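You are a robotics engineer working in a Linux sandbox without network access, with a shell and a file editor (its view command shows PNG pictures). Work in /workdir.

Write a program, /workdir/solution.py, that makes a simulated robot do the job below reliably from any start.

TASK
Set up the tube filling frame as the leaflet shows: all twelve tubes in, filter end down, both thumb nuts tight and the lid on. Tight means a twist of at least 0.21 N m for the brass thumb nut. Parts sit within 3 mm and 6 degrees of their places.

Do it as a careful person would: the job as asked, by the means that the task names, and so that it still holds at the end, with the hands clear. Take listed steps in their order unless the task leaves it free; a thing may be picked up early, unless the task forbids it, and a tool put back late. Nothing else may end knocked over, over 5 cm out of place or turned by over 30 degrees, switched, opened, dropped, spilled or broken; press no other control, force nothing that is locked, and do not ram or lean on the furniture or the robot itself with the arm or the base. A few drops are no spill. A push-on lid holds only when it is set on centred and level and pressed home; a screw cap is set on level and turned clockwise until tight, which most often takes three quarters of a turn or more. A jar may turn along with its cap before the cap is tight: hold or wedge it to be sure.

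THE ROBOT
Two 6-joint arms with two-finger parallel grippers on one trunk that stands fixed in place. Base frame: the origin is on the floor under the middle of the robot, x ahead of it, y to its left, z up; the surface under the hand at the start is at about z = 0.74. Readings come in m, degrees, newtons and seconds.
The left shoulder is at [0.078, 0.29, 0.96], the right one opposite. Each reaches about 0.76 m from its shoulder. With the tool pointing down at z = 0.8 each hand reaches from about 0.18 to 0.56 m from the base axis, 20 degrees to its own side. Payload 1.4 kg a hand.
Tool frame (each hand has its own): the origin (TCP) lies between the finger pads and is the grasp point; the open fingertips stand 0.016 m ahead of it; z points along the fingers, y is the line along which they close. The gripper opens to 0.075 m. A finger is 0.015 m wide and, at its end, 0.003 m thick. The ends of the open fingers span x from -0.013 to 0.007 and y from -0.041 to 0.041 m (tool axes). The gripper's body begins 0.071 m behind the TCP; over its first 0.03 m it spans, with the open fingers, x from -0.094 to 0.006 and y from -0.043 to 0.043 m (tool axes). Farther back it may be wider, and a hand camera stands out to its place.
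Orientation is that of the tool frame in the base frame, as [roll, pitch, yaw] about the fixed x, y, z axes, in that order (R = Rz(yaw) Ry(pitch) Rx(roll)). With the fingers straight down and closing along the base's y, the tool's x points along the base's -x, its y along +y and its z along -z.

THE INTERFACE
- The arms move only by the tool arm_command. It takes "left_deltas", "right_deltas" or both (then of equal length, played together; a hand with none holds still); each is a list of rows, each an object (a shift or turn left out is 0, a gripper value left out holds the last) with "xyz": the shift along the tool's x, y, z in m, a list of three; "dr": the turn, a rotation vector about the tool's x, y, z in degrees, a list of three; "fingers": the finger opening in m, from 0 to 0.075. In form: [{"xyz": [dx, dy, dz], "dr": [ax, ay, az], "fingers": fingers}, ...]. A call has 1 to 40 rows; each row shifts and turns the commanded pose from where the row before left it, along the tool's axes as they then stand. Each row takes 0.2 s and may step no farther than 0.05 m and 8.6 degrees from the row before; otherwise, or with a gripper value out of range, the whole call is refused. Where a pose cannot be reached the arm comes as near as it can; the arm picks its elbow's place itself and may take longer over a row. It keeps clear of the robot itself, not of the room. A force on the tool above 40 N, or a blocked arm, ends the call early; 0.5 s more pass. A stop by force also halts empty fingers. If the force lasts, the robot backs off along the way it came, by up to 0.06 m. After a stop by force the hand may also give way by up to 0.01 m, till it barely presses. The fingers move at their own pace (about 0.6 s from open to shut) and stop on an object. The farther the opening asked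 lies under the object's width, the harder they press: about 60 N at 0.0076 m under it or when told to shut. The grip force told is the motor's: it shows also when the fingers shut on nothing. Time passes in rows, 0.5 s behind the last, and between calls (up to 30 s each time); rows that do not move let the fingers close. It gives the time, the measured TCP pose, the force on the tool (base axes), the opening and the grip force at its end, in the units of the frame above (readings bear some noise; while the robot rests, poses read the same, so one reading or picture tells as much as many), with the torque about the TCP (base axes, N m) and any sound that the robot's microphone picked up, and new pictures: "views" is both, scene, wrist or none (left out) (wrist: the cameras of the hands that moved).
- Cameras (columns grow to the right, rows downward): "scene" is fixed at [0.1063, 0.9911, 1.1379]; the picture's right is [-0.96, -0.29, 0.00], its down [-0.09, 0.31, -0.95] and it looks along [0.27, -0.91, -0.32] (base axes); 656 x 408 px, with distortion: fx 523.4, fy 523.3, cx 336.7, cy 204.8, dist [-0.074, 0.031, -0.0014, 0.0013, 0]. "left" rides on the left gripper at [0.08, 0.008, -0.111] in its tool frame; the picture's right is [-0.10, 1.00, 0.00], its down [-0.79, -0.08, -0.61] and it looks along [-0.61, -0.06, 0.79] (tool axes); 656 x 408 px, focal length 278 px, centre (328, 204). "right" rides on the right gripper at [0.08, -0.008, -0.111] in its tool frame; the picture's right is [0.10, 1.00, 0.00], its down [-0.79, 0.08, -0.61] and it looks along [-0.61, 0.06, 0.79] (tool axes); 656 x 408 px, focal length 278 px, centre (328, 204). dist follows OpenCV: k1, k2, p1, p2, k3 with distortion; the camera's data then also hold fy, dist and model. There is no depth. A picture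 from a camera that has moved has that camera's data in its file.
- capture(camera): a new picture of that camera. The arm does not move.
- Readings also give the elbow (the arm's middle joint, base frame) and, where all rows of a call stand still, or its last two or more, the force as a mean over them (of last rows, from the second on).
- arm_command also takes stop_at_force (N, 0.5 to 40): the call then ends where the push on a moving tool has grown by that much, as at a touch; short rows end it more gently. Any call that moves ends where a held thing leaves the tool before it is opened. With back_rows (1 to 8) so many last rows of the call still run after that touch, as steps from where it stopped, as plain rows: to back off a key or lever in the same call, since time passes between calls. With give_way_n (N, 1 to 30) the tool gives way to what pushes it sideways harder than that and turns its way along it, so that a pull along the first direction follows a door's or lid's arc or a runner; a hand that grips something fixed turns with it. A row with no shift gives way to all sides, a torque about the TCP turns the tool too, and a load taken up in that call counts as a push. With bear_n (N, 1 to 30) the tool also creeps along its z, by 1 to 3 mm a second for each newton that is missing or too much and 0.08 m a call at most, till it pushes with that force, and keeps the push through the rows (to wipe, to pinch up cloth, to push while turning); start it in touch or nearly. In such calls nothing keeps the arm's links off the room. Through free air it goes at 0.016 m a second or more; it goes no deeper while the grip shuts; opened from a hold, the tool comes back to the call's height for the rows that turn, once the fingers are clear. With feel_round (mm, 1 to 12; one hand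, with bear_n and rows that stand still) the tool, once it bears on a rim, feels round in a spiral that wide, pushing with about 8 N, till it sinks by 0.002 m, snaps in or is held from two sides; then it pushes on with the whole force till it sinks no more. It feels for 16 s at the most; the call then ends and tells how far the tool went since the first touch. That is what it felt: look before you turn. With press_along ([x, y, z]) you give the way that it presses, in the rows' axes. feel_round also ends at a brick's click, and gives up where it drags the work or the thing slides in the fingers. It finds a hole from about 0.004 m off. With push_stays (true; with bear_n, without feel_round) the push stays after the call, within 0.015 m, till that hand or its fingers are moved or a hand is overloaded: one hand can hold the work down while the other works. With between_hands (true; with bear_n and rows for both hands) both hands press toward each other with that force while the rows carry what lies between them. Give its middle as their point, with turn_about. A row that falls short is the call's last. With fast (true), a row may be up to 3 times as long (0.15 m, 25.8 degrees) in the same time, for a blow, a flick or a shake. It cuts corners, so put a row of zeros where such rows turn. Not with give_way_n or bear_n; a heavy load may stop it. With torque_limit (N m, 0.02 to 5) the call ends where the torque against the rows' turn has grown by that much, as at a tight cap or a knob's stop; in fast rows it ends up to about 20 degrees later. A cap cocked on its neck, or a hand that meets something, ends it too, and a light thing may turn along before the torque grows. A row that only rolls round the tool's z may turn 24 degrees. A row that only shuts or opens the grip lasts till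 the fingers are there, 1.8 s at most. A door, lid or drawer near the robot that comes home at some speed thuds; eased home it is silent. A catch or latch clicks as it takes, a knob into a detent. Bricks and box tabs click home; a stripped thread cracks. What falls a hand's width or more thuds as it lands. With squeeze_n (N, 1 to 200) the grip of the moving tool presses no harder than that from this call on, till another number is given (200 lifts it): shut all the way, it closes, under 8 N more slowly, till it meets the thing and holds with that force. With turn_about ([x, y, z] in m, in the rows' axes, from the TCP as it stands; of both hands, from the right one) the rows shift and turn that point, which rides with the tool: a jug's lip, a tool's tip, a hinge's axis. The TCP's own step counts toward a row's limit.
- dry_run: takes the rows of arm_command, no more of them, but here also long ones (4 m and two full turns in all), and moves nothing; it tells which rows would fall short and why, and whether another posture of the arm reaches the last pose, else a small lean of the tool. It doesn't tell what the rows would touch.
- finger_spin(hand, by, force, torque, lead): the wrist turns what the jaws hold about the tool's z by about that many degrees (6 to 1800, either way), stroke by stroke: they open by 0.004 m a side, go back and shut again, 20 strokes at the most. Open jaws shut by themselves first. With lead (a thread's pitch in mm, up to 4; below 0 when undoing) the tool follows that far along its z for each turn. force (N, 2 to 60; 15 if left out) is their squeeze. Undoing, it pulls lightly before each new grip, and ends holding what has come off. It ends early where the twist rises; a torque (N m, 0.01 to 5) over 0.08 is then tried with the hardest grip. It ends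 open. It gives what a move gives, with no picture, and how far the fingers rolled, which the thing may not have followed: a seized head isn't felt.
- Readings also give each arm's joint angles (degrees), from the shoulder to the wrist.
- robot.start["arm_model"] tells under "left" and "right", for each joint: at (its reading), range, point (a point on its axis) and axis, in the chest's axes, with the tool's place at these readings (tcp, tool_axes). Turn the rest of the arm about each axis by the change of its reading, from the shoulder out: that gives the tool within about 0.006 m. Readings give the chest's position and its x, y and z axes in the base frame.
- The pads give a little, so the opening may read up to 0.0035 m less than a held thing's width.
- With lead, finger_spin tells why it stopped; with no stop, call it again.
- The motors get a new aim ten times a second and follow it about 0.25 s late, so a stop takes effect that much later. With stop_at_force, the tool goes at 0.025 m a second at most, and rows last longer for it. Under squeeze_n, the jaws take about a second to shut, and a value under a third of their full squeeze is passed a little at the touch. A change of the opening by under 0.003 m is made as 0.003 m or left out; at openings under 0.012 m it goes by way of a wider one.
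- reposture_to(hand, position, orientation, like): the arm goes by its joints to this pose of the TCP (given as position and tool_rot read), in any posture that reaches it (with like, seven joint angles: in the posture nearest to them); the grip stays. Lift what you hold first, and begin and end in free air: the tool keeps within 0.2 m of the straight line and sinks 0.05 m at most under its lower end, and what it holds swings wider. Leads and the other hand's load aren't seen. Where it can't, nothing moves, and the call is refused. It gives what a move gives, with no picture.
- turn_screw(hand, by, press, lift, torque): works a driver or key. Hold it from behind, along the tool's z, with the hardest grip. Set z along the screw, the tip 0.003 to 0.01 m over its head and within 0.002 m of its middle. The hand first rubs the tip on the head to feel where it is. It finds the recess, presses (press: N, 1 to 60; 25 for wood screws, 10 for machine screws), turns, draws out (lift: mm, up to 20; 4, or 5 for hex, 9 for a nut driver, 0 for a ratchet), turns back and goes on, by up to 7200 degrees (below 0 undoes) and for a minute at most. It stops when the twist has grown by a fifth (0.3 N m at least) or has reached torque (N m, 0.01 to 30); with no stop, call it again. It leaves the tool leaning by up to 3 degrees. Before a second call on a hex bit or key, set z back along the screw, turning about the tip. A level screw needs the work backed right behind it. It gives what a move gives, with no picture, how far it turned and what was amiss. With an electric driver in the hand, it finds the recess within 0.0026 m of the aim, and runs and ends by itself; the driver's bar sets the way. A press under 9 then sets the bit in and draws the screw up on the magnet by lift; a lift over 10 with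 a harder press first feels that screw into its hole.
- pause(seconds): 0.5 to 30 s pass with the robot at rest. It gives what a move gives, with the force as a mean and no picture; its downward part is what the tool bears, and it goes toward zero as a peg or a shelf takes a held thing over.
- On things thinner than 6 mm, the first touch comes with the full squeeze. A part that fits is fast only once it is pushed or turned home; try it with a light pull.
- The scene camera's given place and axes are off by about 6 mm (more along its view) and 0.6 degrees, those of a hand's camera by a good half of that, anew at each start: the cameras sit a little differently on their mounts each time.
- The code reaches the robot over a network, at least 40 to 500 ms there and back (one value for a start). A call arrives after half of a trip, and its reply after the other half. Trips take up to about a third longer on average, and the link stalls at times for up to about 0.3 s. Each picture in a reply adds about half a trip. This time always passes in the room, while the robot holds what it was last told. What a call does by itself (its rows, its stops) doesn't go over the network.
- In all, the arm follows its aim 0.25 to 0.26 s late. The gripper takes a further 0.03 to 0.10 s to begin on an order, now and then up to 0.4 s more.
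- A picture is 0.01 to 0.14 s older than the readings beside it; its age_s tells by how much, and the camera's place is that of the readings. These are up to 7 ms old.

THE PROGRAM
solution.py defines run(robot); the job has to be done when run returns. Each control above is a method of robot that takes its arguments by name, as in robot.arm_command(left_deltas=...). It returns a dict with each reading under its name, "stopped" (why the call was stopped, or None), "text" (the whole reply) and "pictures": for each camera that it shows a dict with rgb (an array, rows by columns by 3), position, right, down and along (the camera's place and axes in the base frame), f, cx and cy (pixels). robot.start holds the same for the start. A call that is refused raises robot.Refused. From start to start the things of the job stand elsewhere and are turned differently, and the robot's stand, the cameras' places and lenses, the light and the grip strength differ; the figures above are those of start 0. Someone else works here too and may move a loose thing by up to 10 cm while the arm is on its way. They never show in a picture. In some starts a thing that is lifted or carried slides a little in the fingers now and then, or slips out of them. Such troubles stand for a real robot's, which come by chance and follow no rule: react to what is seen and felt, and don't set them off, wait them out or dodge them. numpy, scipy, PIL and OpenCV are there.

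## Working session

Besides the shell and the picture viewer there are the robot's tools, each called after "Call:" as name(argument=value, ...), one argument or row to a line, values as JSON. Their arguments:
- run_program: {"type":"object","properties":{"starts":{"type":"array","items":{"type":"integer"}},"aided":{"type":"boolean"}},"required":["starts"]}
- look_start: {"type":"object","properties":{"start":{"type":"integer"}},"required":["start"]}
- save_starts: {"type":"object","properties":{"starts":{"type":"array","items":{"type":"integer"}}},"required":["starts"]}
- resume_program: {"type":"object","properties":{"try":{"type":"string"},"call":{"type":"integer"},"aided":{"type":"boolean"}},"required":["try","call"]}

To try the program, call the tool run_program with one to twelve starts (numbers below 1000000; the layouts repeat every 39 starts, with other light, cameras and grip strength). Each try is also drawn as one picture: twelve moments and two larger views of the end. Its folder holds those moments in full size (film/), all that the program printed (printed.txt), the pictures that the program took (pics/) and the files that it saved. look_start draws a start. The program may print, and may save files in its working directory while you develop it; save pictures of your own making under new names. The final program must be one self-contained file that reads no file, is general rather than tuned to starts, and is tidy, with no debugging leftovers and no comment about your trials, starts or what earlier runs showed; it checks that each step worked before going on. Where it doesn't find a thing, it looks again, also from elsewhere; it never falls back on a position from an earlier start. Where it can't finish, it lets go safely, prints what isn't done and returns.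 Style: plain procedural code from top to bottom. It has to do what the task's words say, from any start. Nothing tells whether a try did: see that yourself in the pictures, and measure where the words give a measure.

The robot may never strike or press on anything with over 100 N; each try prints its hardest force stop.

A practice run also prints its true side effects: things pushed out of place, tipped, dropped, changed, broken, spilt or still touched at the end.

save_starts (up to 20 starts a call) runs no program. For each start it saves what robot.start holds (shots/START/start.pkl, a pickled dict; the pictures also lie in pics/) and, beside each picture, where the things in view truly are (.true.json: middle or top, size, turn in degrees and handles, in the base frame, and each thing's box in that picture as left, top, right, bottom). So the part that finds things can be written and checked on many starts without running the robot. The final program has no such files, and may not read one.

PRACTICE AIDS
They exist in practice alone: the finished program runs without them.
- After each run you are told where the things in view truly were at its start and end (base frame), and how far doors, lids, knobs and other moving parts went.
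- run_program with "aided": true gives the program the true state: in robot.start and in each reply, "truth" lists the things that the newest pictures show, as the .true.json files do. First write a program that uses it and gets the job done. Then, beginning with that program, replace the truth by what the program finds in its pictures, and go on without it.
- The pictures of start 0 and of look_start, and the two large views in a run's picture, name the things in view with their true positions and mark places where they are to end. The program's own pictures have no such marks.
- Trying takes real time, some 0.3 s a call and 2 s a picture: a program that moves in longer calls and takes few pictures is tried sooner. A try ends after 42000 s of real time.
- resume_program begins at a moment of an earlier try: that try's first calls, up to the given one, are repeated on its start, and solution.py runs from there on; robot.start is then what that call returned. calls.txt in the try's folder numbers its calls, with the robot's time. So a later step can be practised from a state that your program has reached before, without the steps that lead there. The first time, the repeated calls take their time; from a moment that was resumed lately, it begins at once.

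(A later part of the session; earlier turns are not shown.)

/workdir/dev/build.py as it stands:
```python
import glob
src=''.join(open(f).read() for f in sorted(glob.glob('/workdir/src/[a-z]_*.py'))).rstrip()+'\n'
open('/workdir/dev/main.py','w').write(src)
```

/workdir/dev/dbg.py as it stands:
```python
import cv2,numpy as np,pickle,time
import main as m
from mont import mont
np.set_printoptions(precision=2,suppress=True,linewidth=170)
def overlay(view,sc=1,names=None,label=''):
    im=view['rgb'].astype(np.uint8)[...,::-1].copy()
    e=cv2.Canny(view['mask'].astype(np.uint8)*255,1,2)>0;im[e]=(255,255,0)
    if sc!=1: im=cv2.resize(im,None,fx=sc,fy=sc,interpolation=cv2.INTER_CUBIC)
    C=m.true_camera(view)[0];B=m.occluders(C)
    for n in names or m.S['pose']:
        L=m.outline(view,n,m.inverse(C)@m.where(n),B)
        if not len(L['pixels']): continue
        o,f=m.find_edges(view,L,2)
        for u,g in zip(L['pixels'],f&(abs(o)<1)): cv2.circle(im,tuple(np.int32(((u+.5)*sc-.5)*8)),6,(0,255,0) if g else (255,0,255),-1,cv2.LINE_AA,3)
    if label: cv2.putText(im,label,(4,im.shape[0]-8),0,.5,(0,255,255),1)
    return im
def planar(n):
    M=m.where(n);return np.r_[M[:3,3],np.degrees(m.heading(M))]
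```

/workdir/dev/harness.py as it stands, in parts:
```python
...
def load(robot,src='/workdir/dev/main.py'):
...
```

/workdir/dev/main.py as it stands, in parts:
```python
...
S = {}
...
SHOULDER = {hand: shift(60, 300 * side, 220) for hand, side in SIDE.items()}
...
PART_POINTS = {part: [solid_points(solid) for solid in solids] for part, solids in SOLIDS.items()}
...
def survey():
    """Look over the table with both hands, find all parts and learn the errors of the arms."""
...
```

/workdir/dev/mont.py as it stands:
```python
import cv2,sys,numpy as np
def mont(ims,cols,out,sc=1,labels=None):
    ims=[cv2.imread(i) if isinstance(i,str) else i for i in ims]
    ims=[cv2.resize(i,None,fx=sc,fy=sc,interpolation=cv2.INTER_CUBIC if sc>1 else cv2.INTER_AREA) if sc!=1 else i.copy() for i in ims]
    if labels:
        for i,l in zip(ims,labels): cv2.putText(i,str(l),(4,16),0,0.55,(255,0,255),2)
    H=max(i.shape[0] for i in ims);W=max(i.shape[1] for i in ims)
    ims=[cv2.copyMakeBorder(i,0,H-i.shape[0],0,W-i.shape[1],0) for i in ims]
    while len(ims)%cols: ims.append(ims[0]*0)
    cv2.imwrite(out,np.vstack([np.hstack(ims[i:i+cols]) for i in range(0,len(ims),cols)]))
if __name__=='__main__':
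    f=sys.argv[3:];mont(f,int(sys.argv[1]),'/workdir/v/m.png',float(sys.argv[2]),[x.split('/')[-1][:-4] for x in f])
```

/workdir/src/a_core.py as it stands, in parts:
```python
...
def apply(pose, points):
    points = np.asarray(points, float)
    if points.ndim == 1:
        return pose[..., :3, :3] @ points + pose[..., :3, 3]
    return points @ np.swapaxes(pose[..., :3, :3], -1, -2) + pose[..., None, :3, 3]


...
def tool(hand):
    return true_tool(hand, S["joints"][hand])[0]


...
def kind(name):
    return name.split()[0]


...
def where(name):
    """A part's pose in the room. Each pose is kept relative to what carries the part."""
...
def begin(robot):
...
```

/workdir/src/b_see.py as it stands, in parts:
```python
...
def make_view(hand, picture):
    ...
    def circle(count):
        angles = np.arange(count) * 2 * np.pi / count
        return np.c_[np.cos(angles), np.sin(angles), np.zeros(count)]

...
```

```bash
cd /workdir/dev && cat > mock.py <<'E'
import pickle,numpy as np
from scipy.spatial.transform import Rotation as Ro
class Mock:
    Refused=ValueError
    def __init__(s,m,n=0):
        s.m=m;s.start=pickle.load(open(f'/workdir/shots/{n}/start.pkl','rb'));s.r=dict(s.start);s.calls=0;s.t=0;s.hook=None
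    def reply(s,hands=()):
        return dict(s.r,stopped=None,text='',time_s=s.t,pictures={h:s.start['pictures'][h] for h in hands})
    def capture(s,camera): return s.reply([camera])
    def arm_command(s,views='none',**k):
        s.calls+=1;hands=[]
        for h in('left','right'):
            if h+'_deltas' not in k: continue
            rows=k[h+'_deltas'];assert 1<=len(rows)<=40;hands.append(h)
            R=Ro.from_euler('xyz',s.r[h+'_tool_rot'],degrees=True);p=np.array(s.r[h+'_position'])
            for w in rows:
                d,a=np.array(w.get('xyz',[0,0,0])),np.array(w.get('dr',[0,0,0]))
                assert np.linalg.norm(d)<=.05 and np.linalg.norm(a)<=8.6,(d,a)
                p=p+R.apply(d);R=R*Ro.from_rotvec(a,degrees=True)
                if 'fingers' in w: assert 0<=w['fingers']<=.075;s.r[h+'_opening']=w['fingers']
            s.r[h+'_position']=list(p);s.r[h+'_tool_rot']=list(R.as_euler('xyz',degrees=True));s.t+=.2*len(rows)+.7
        if s.hook: s.hook(k)
        return s.reply(hands if views=='wrist' else ())
E
cat > t15.py <<'E'
import build,main as m,time,numpy as np
from mock import Mock
np.set_printoptions(precision=1,suppress=True,linewidth=170)
m.fit=lambda *a,**k:None;m.detect=lambda *a,**k:0;m.map_table=lambda v:0;m.solve_afresh=lambda *a:0
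for n in (0,1,5,14):
    R=Mock(m,n);t=time.time();m.begin(R)
    tv=m.travel
    def travel(h,g,*a,**k):
        r=tv(h,g,*a,**k)
        if n==0: print(h,m.tool(h)[:3,3],np.degrees(m.S['joints'][h]),R.t)
        return r
    m.travel=travel;m.survey();m.travel=tv;print(R.calls,R.t,time.time()-t)
E
python3 t15.py
```

```text
right [ 227.6 -440.1  270.5] [-38.3  -1.4  99.1  82.7   0.9  -3.7] 6.5
left [290.4 128.5 245.2] [-32.2  11.4  90.8  77.4   0.9 -26.7] 8.2
left [442.3 110.8 214.7] [-26.5  27.3  75.9  58.2  -2.1  -5.9] 10.5
left [481.6 329.2 215.8] [ 2.6 21.3 85.1 56.8 10.8 70. ] 13.600000000000001
left [518.4 380.8 214.1] [ 9.6 33.8 66.7 57.6 -2.6 -5.4] 17.700000000000003
left [338.3 228.7 215.6] [ -3.6  -0.7 111.9  60.2   5.  -64.4] 20.800000000000004
left [278.4 440.9 235.3] [24.6  9.7 96.7 79.2 -4.2 34.8] 24.700000000000003
left [229.4 437.8 270.5] [38.3 -1.4 99.1 82.7 -0.1  2.9] 27.400000000000002
right [ 281.3 -442.   234.6] [-24.6   9.7  96.7  78.4   4.2 -34.8] 30.300000000000004
right [ 341.4 -228.5  215.8] [  3.6  -0.7 111.9  59.4  -5.   64.4] 34.2
right [ 521.3 -382.   214.7] [-9.6 33.8 66.7 56.8  2.6  4.6] 37.300000000000004
right [ 478.5 -328.6  215.2] [ -2.6  21.3  85.1  57.5 -10.8 -70. ] 41.400000000000006
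right [ 439.  -111.2  214.3] [26.6 27.3 75.9 58.9  2.1  6.8] 44.50000000000001
right [ 287.7 -129.6  245.7] [32.2 11.4 90.8 78.1 -0.9 27.6] 46.800000000000004
right [ 227.6 -440.1  270.5] [-38.3  -1.4  99.1  82.7   0.9  -3.7] 49.7
17 49.7 1.0379159450531006
17 50.1 0.860609769821167
17 51.50000000000001 0.9304625988006592
17 51.10000000000001 0.8276276588439941
```

Call:
run_program(
  starts=[80,82,92,109],
)

```text
start 80: the program ran to its end; ended at 62 s after 17 calls; force stops 0; side effects: none; picture: runs/023_start80/film.png
truly, at the start (base frame, m): filling frame base middle [0.384, 0.164, 0.816], turned 88.0 degrees; red rubber pad middle [0.585, 0.437, 0.744], turned -89.0 degrees; white tube block middle [0.504, 0.476, 0.755], turned -90.0 degrees; cork-tipped tube middle [0.387, 0.512, 0.796], turned -113.0 degrees; cork-tipped tube middle [0.374, 0.483, 0.796], turned -113.0 degrees; cork-tipped tube middle [0.362, 0.454, 0.796], turned -113.0 degrees; cork-tipped tube middle [0.349, 0.424, 0.796], turned -113.0 degrees; cork-tipped tube middle [0.336, 0.395, 0.796], turned -113.0 degrees; cork-tipped tube middle [0.324, 0.365, 0.796], turned -113.0 degrees; cork-tipped tube middle [0.354, 0.527, 0.796], turned -113.0 degrees; cork-tipped tube middle [0.341, 0.497, 0.796], turned -113.0 degrees; cork-tipped tube middle [0.328, 0.468, 0.796], turned -113.0 degrees; cork-tipped tube middle [0.316, 0.439, 0.796], turned -113.0 degrees; cork-tipped tube middle [0.303, 0.409, 0.796], turned -113.0 degrees; cork-tipped tube middle [0.291, 0.38, 0.796], turned -113.0 degrees; black sleeve middle [0.433, -0.269, 0.775], turned -169.0 degrees
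truly, at the end (base frame, m): filling frame base middle [0.384, 0.164, 0.816], turned 88.0 degrees; red rubber pad middle [0.585, 0.437, 0.744], turned -89.0 degrees; white tube block middle [0.504, 0.476, 0.755], turned -90.0 degrees; cork-tipped tube middle [0.387, 0.512, 0.796], turned -113.0 degrees; cork-tipped tube middle [0.374, 0.483, 0.796], turned -113.0 degrees; cork-tipped tube middle [0.362, 0.454, 0.796], turned -113.0 degrees; cork-tipped tube middle [0.349, 0.424, 0.796], turned -113.0 degrees; cork-tipped tube middle [0.336, 0.395, 0.796], turned -113.0 degrees; cork-tipped tube middle [0.324, 0.365, 0.796], turned -113.0 degrees; cork-tipped tube middle [0.354, 0.527, 0.796], turned -113.0 degrees; cork-tipped tube middle [0.341, 0.497, 0.796], turned -113.0 degrees; cork-tipped tube middle [0.328, 0.468, 0.796], turned -113.0 degrees; cork-tipped tube middle [0.316, 0.439, 0.796], turned -113.0 degrees; cork-tipped tube middle [0.303, 0.409, 0.796], turned -113.0 degrees; cork-tipped tube middle [0.291, 0.38, 0.796], turned -113.0 degrees; black sleeve middle [0.433, -0.269, 0.775], turned -169.0 degrees
missing [] 13 cpu

start 82: the program ran to its end; ended at 67 s after 17 calls; force stops 0; side effects: none; picture: runs/023_start82/film.png
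truly, at the start (base frame, m): filling frame base middle [0.636, 0.134, 0.816], turned 167.0 degrees; red rubber pad middle [0.728, 0.429, 0.744], turned -73.0 degrees; white tube block middle [0.612, 0.437, 0.755], turned -90.0 degrees; cork-tipped tube middle [0.526, 0.425, 0.796], turned -92.0 degrees; cork-tipped tube middle [0.525, 0.393, 0.796], turned -92.0 degrees; cork-tipped tube middle [0.523, 0.361, 0.796], turned -92.0 degrees; cork-tipped tube middle [0.522, 0.329, 0.796], turned -92.0 degrees; cork-tipped tube middle [0.521, 0.297, 0.796], turned -92.0 degrees; cork-tipped tube middle [0.52, 0.265, 0.796], turned -92.0 degrees; cork-tipped tube middle [0.49, 0.427, 0.796], turned -92.0 degrees; cork-tipped tube middle [0.489, 0.395, 0.796], turned -92.0 degrees; cork-tipped tube middle [0.487, 0.363, 0.796], turned -92.0 degrees; cork-tipped tube middle [0.486, 0.331, 0.796], turned -92.0 degrees; cork-tipped tube middle [0.485, 0.299, 0.796], turned -92.0 degrees; cork-tipped tube middle [0.484, 0.267, 0.796], turned -92.0 degrees; black sleeve middle [0.563, -0.025, 0.775], turned 75.0 degrees
truly, at the end (base frame, m): filling frame base middle [0.636, 0.134, 0.816], turned 167.0 degrees; red rubber pad middle [0.728, 0.429, 0.744], turned -73.0 degrees; white tube block middle [0.612, 0.437, 0.755], turned -90.0 degrees; cork-tipped tube middle [0.526, 0.425, 0.796], turned -92.0 degrees; cork-tipped tube middle [0.525, 0.393, 0.796], turned -92.0 degrees; cork-tipped tube middle [0.523, 0.361, 0.796], turned -92.0 degrees; cork-tipped tube middle [0.522, 0.329, 0.796], turned -92.0 degrees; cork-tipped tube middle [0.521, 0.297, 0.796], turned -92.0 degrees; cork-tipped tube middle [0.52, 0.265, 0.796], turned -92.0 degrees; cork-tipped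 tube middle [0.49, 0.427, 0.796], turned -92.0 degrees; cork-tipped tube middle [0.489, 0.395, 0.796], turned -92.0 degrees; cork-tipped tube middle [0.487, 0.363, 0.796], turned -92.0 degrees; cork-tipped tube middle [0.486, 0.331, 0.796], turned -92.0 degrees; cork-tipped tube middle [0.485, 0.299, 0.796], turned -92.0 degrees; cork-tipped tube middle [0.484, 0.267, 0.796], turned -92.0 degrees; black sleeve middle [0.563, -0.025, 0.775], turned 75.0 degrees
missing [] 13 cpu

start 92: the program ran to its end; ended at 63 s after 17 calls; force stops 0; side effects: none; picture: runs/023_start92/film.png
truly, at the start (base frame, m): filling frame base middle [0.59, 0.1, 0.816], turned -105.0 degrees; red rubber pad middle [0.779, 0.487, 0.744], turned 137.0 degrees; white tube block middle [0.593, 0.438, 0.755], turned -84.0 degrees; cork-tipped tube middle [0.47, 0.469, 0.796], turned -79.0 degrees; cork-tipped tube middle [0.477, 0.438, 0.796], turned -79.0 degrees; cork-tipped tube middle [0.483, 0.407, 0.796], turned -79.0 degrees; cork-tipped tube middle [0.489, 0.375, 0.796], turned -79.0 degrees; cork-tipped tube middle [0.495, 0.344, 0.796], turned -79.0 degrees; cork-tipped tube middle [0.502, 0.312, 0.796], turned -79.0 degrees; cork-tipped tube middle [0.435, 0.462, 0.796], turned -79.0 degrees; cork-tipped tube middle [0.441, 0.431, 0.796], turned -79.0 degrees; cork-tipped tube middle [0.448, 0.399, 0.796], turned -79.0 degrees; cork-tipped tube middle [0.454, 0.368, 0.796], turned -79.0 degrees; cork-tipped tube middle [0.46, 0.337, 0.796], turned -79.0 degrees; cork-tipped tube middle [0.466, 0.305, 0.796], turned -79.0 degrees; black sleeve middle [0.507, -0.151, 0.775], turned -138.0 degrees
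truly, at the end (base frame, m): filling frame base middle [0.59, 0.1, 0.816], turned -105.0 degrees; red rubber pad middle [0.779, 0.487, 0.744], turned 137.0 degrees; white tube block middle [0.593, 0.438, 0.755], turned -84.0 degrees; cork-tipped tube middle [0.47, 0.469, 0.796], turned -79.0 degrees; cork-tipped tube middle [0.477, 0.438, 0.796], turned -79.0 degrees; cork-tipped tube middle [0.483, 0.407, 0.796], turned -79.0 degrees; cork-tipped tube middle [0.489, 0.375, 0.796], turned -79.0 degrees; cork-tipped tube middle [0.495, 0.344, 0.796], turned -79.0 degrees; cork-tipped tube middle [0.502, 0.312, 0.796], turned -79.0 degrees; cork-tipped tube middle [0.435, 0.462, 0.796], turned -79.0 degrees; cork-tipped tube middle [0.441, 0.431, 0.796], turned -79.0 degrees; cork-tipped tube middle [0.448, 0.399, 0.796], turned -79.0 degrees; cork-tipped tube middle [0.454, 0.368, 0.796], turned -79.0 degrees; cork-tipped tube middle [0.46, 0.337, 0.796], turned -79.0 degrees; cork-tipped tube middle [0.466, 0.305, 0.796], turned -79.0 degrees; black sleeve middle [0.507, -0.151, 0.775], turned -138.0 degrees
missing [] 12 cpu

start 109: the program ran to its end; ended at 60 s after 17 calls; force stops 0; side effects: none; picture: runs/023_start109/film.png
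truly, at the start (base frame, m): filling frame base middle [0.588, 0.0, 0.816], turned 164.0 degrees; red rubber pad middle [0.758, 0.234, 0.744], turned -91.0 degrees; white tube block middle [0.639, 0.272, 0.755], turned -93.0 degrees; cork-tipped tube middle [0.549, 0.306, 0.796], turned -93.0 degrees; cork-tipped tube middle [0.548, 0.274, 0.796], turned -93.0 degrees; cork-tipped tube middle [0.546, 0.242, 0.796], turned -93.0 degrees; cork-tipped tube middle [0.545, 0.21, 0.796], turned -93.0 degrees; cork-tipped tube middle [0.543, 0.178, 0.796], turned -93.0 degrees; cork-tipped tube middle [0.542, 0.146, 0.796], turned -93.0 degrees; cork-tipped tube middle [0.513, 0.307, 0.796], turned -93.0 degrees; cork-tipped tube middle [0.512, 0.275, 0.796], turned -93.0 degrees; cork-tipped tube middle [0.51, 0.243, 0.796], turned -93.0 degrees; cork-tipped tube middle [0.509, 0.211, 0.796], turned -93.0 degrees; cork-tipped tube middle [0.507, 0.179, 0.796], turned -93.0 degrees; cork-tipped tube middle [0.506, 0.147, 0.796], turned -93.0 degrees; black sleeve middle [0.695, -0.293, 0.775], turned 73.0 degrees
truly, at the end (base frame, m): filling frame base middle [0.588, 0.0, 0.816], turned 164.0 degrees; red rubber pad middle [0.758, 0.234, 0.744], turned -91.0 degrees; white tube block middle [0.639, 0.272, 0.755], turned -93.0 degrees; cork-tipped tube middle [0.549, 0.306, 0.796], turned -93.0 degrees; cork-tipped tube middle [0.548, 0.274, 0.796], turned -93.0 degrees; cork-tipped tube middle [0.546, 0.242, 0.796], turned -93.0 degrees; cork-tipped tube middle [0.545, 0.21, 0.796], turned -93.0 degrees; cork-tipped tube middle [0.543, 0.178, 0.796], turned -93.0 degrees; cork-tipped tube middle [0.542, 0.146, 0.796], turned -93.0 degrees; cork-tipped tube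 middle [0.512, 0.275, 0.796], turned -93.0 degrees; cork-tipped tube middle [0.51, 0.243, 0.796], turned -93.0 degrees; cork-tipped tube middle [0.509, 0.211, 0.796], turned -93.0 degrees; cork-tipped tube middle [0.507, 0.179, 0.796], turned -93.0 degrees; cork-tipped tube middle [0.506, 0.147, 0.796], turned -93.0 degrees; black sleeve middle [0.695, -0.293, 0.775], turned 73.0 degrees; black sleeve middle [0.52, -0.262, 0.775], turned 157.0 degrees
missing [] 13 cpu
```

```bash
cd /workdir/dev && cat >> dbg.py <<'E'
def loadstate(run,name='end.pkl'):
    d=pickle.load(open(f'/workdir/runs/{run}/{name}','rb'));st=d.get('S',d)
    m.S.clear();m.S.update(st);m.S['cov']=m.S['cov'].astype(float);m.S['fits']={};m.S['inland']=None
    try: m.S.update({k:v.astype(np.float32) for k,v in np.load(f'/workdir/runs/{run}/table.npz').items()})
    except Exception: pass
    return d
def snap(run,n):
    d=loadstate(run,f'snap/{n:03d}.pkl');return m.make_view(d['hand'],dict(d['pic'],rgb=cv2.imread(f'/workdir/runs/{run}/snap/{n:03d}.png')[...,::-1]))
COL=dict(base=(200,90,40),pad=(40,40,220),block=(255,255,255),rack=(90,160,210),tube=(0,0,0),sleeve=(20,20,20),tray=(170,170,170),nut=(0,150,200),lid=(0,230,255))
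def topview(label='',marks=()):
    g=m.S['ground'];im=np.dstack([np.clip(150-g*.4,0,255)]*3).astype(np.uint8);im[m.S['inland']>0]=(120,170,140)
    P=lambda p:((np.array(p)[...,:2]-m.GRID_CORNER)[...,::-1]/m.CELL).round().astype(np.int32)
    for n in sorted(m.S['pose'],key=lambda n:m.where(n)[2,3]):
        for pts in m.PART_POINTS[m.kind(n)]:
            h=cv2.convexHull(P(m.apply(m.where(n),pts)));cv2.fillConvexPoly(im,h,COL[m.kind(n)]);cv2.polylines(im,[h],True,(60,60,60),1)
    for h in m.SIDE:
        for r in (490,534,690): cv2.circle(im,P(m.SHOULDER[h][:3,3]),int(r/2),(255,255,0) if r<600 else (255,0,255),1)
    for n,pose,c in marks:
        cv2.polylines(im,[cv2.convexHull(P(m.apply(pose,m.PART_POINTS[m.kind(n)][0])))],True,c,1)
    im=np.ascontiguousarray(im[::-1,::-1][20:420,50:750]);cv2.putText(im,str(label),(4,16),0,.55,(0,255,255),1);return im
E
cat > t16.py <<'E'
import sys,build
from dbg import *
ims=[]
for r in sys.argv[1:]:
    loadstate(r);ims.append(topview(r))
mont(ims,2,'/workdir/v/m.png')
E
python3 t16.py 023_start80 023_start82 023_start92 023_start109
```

```text
(no output)
```

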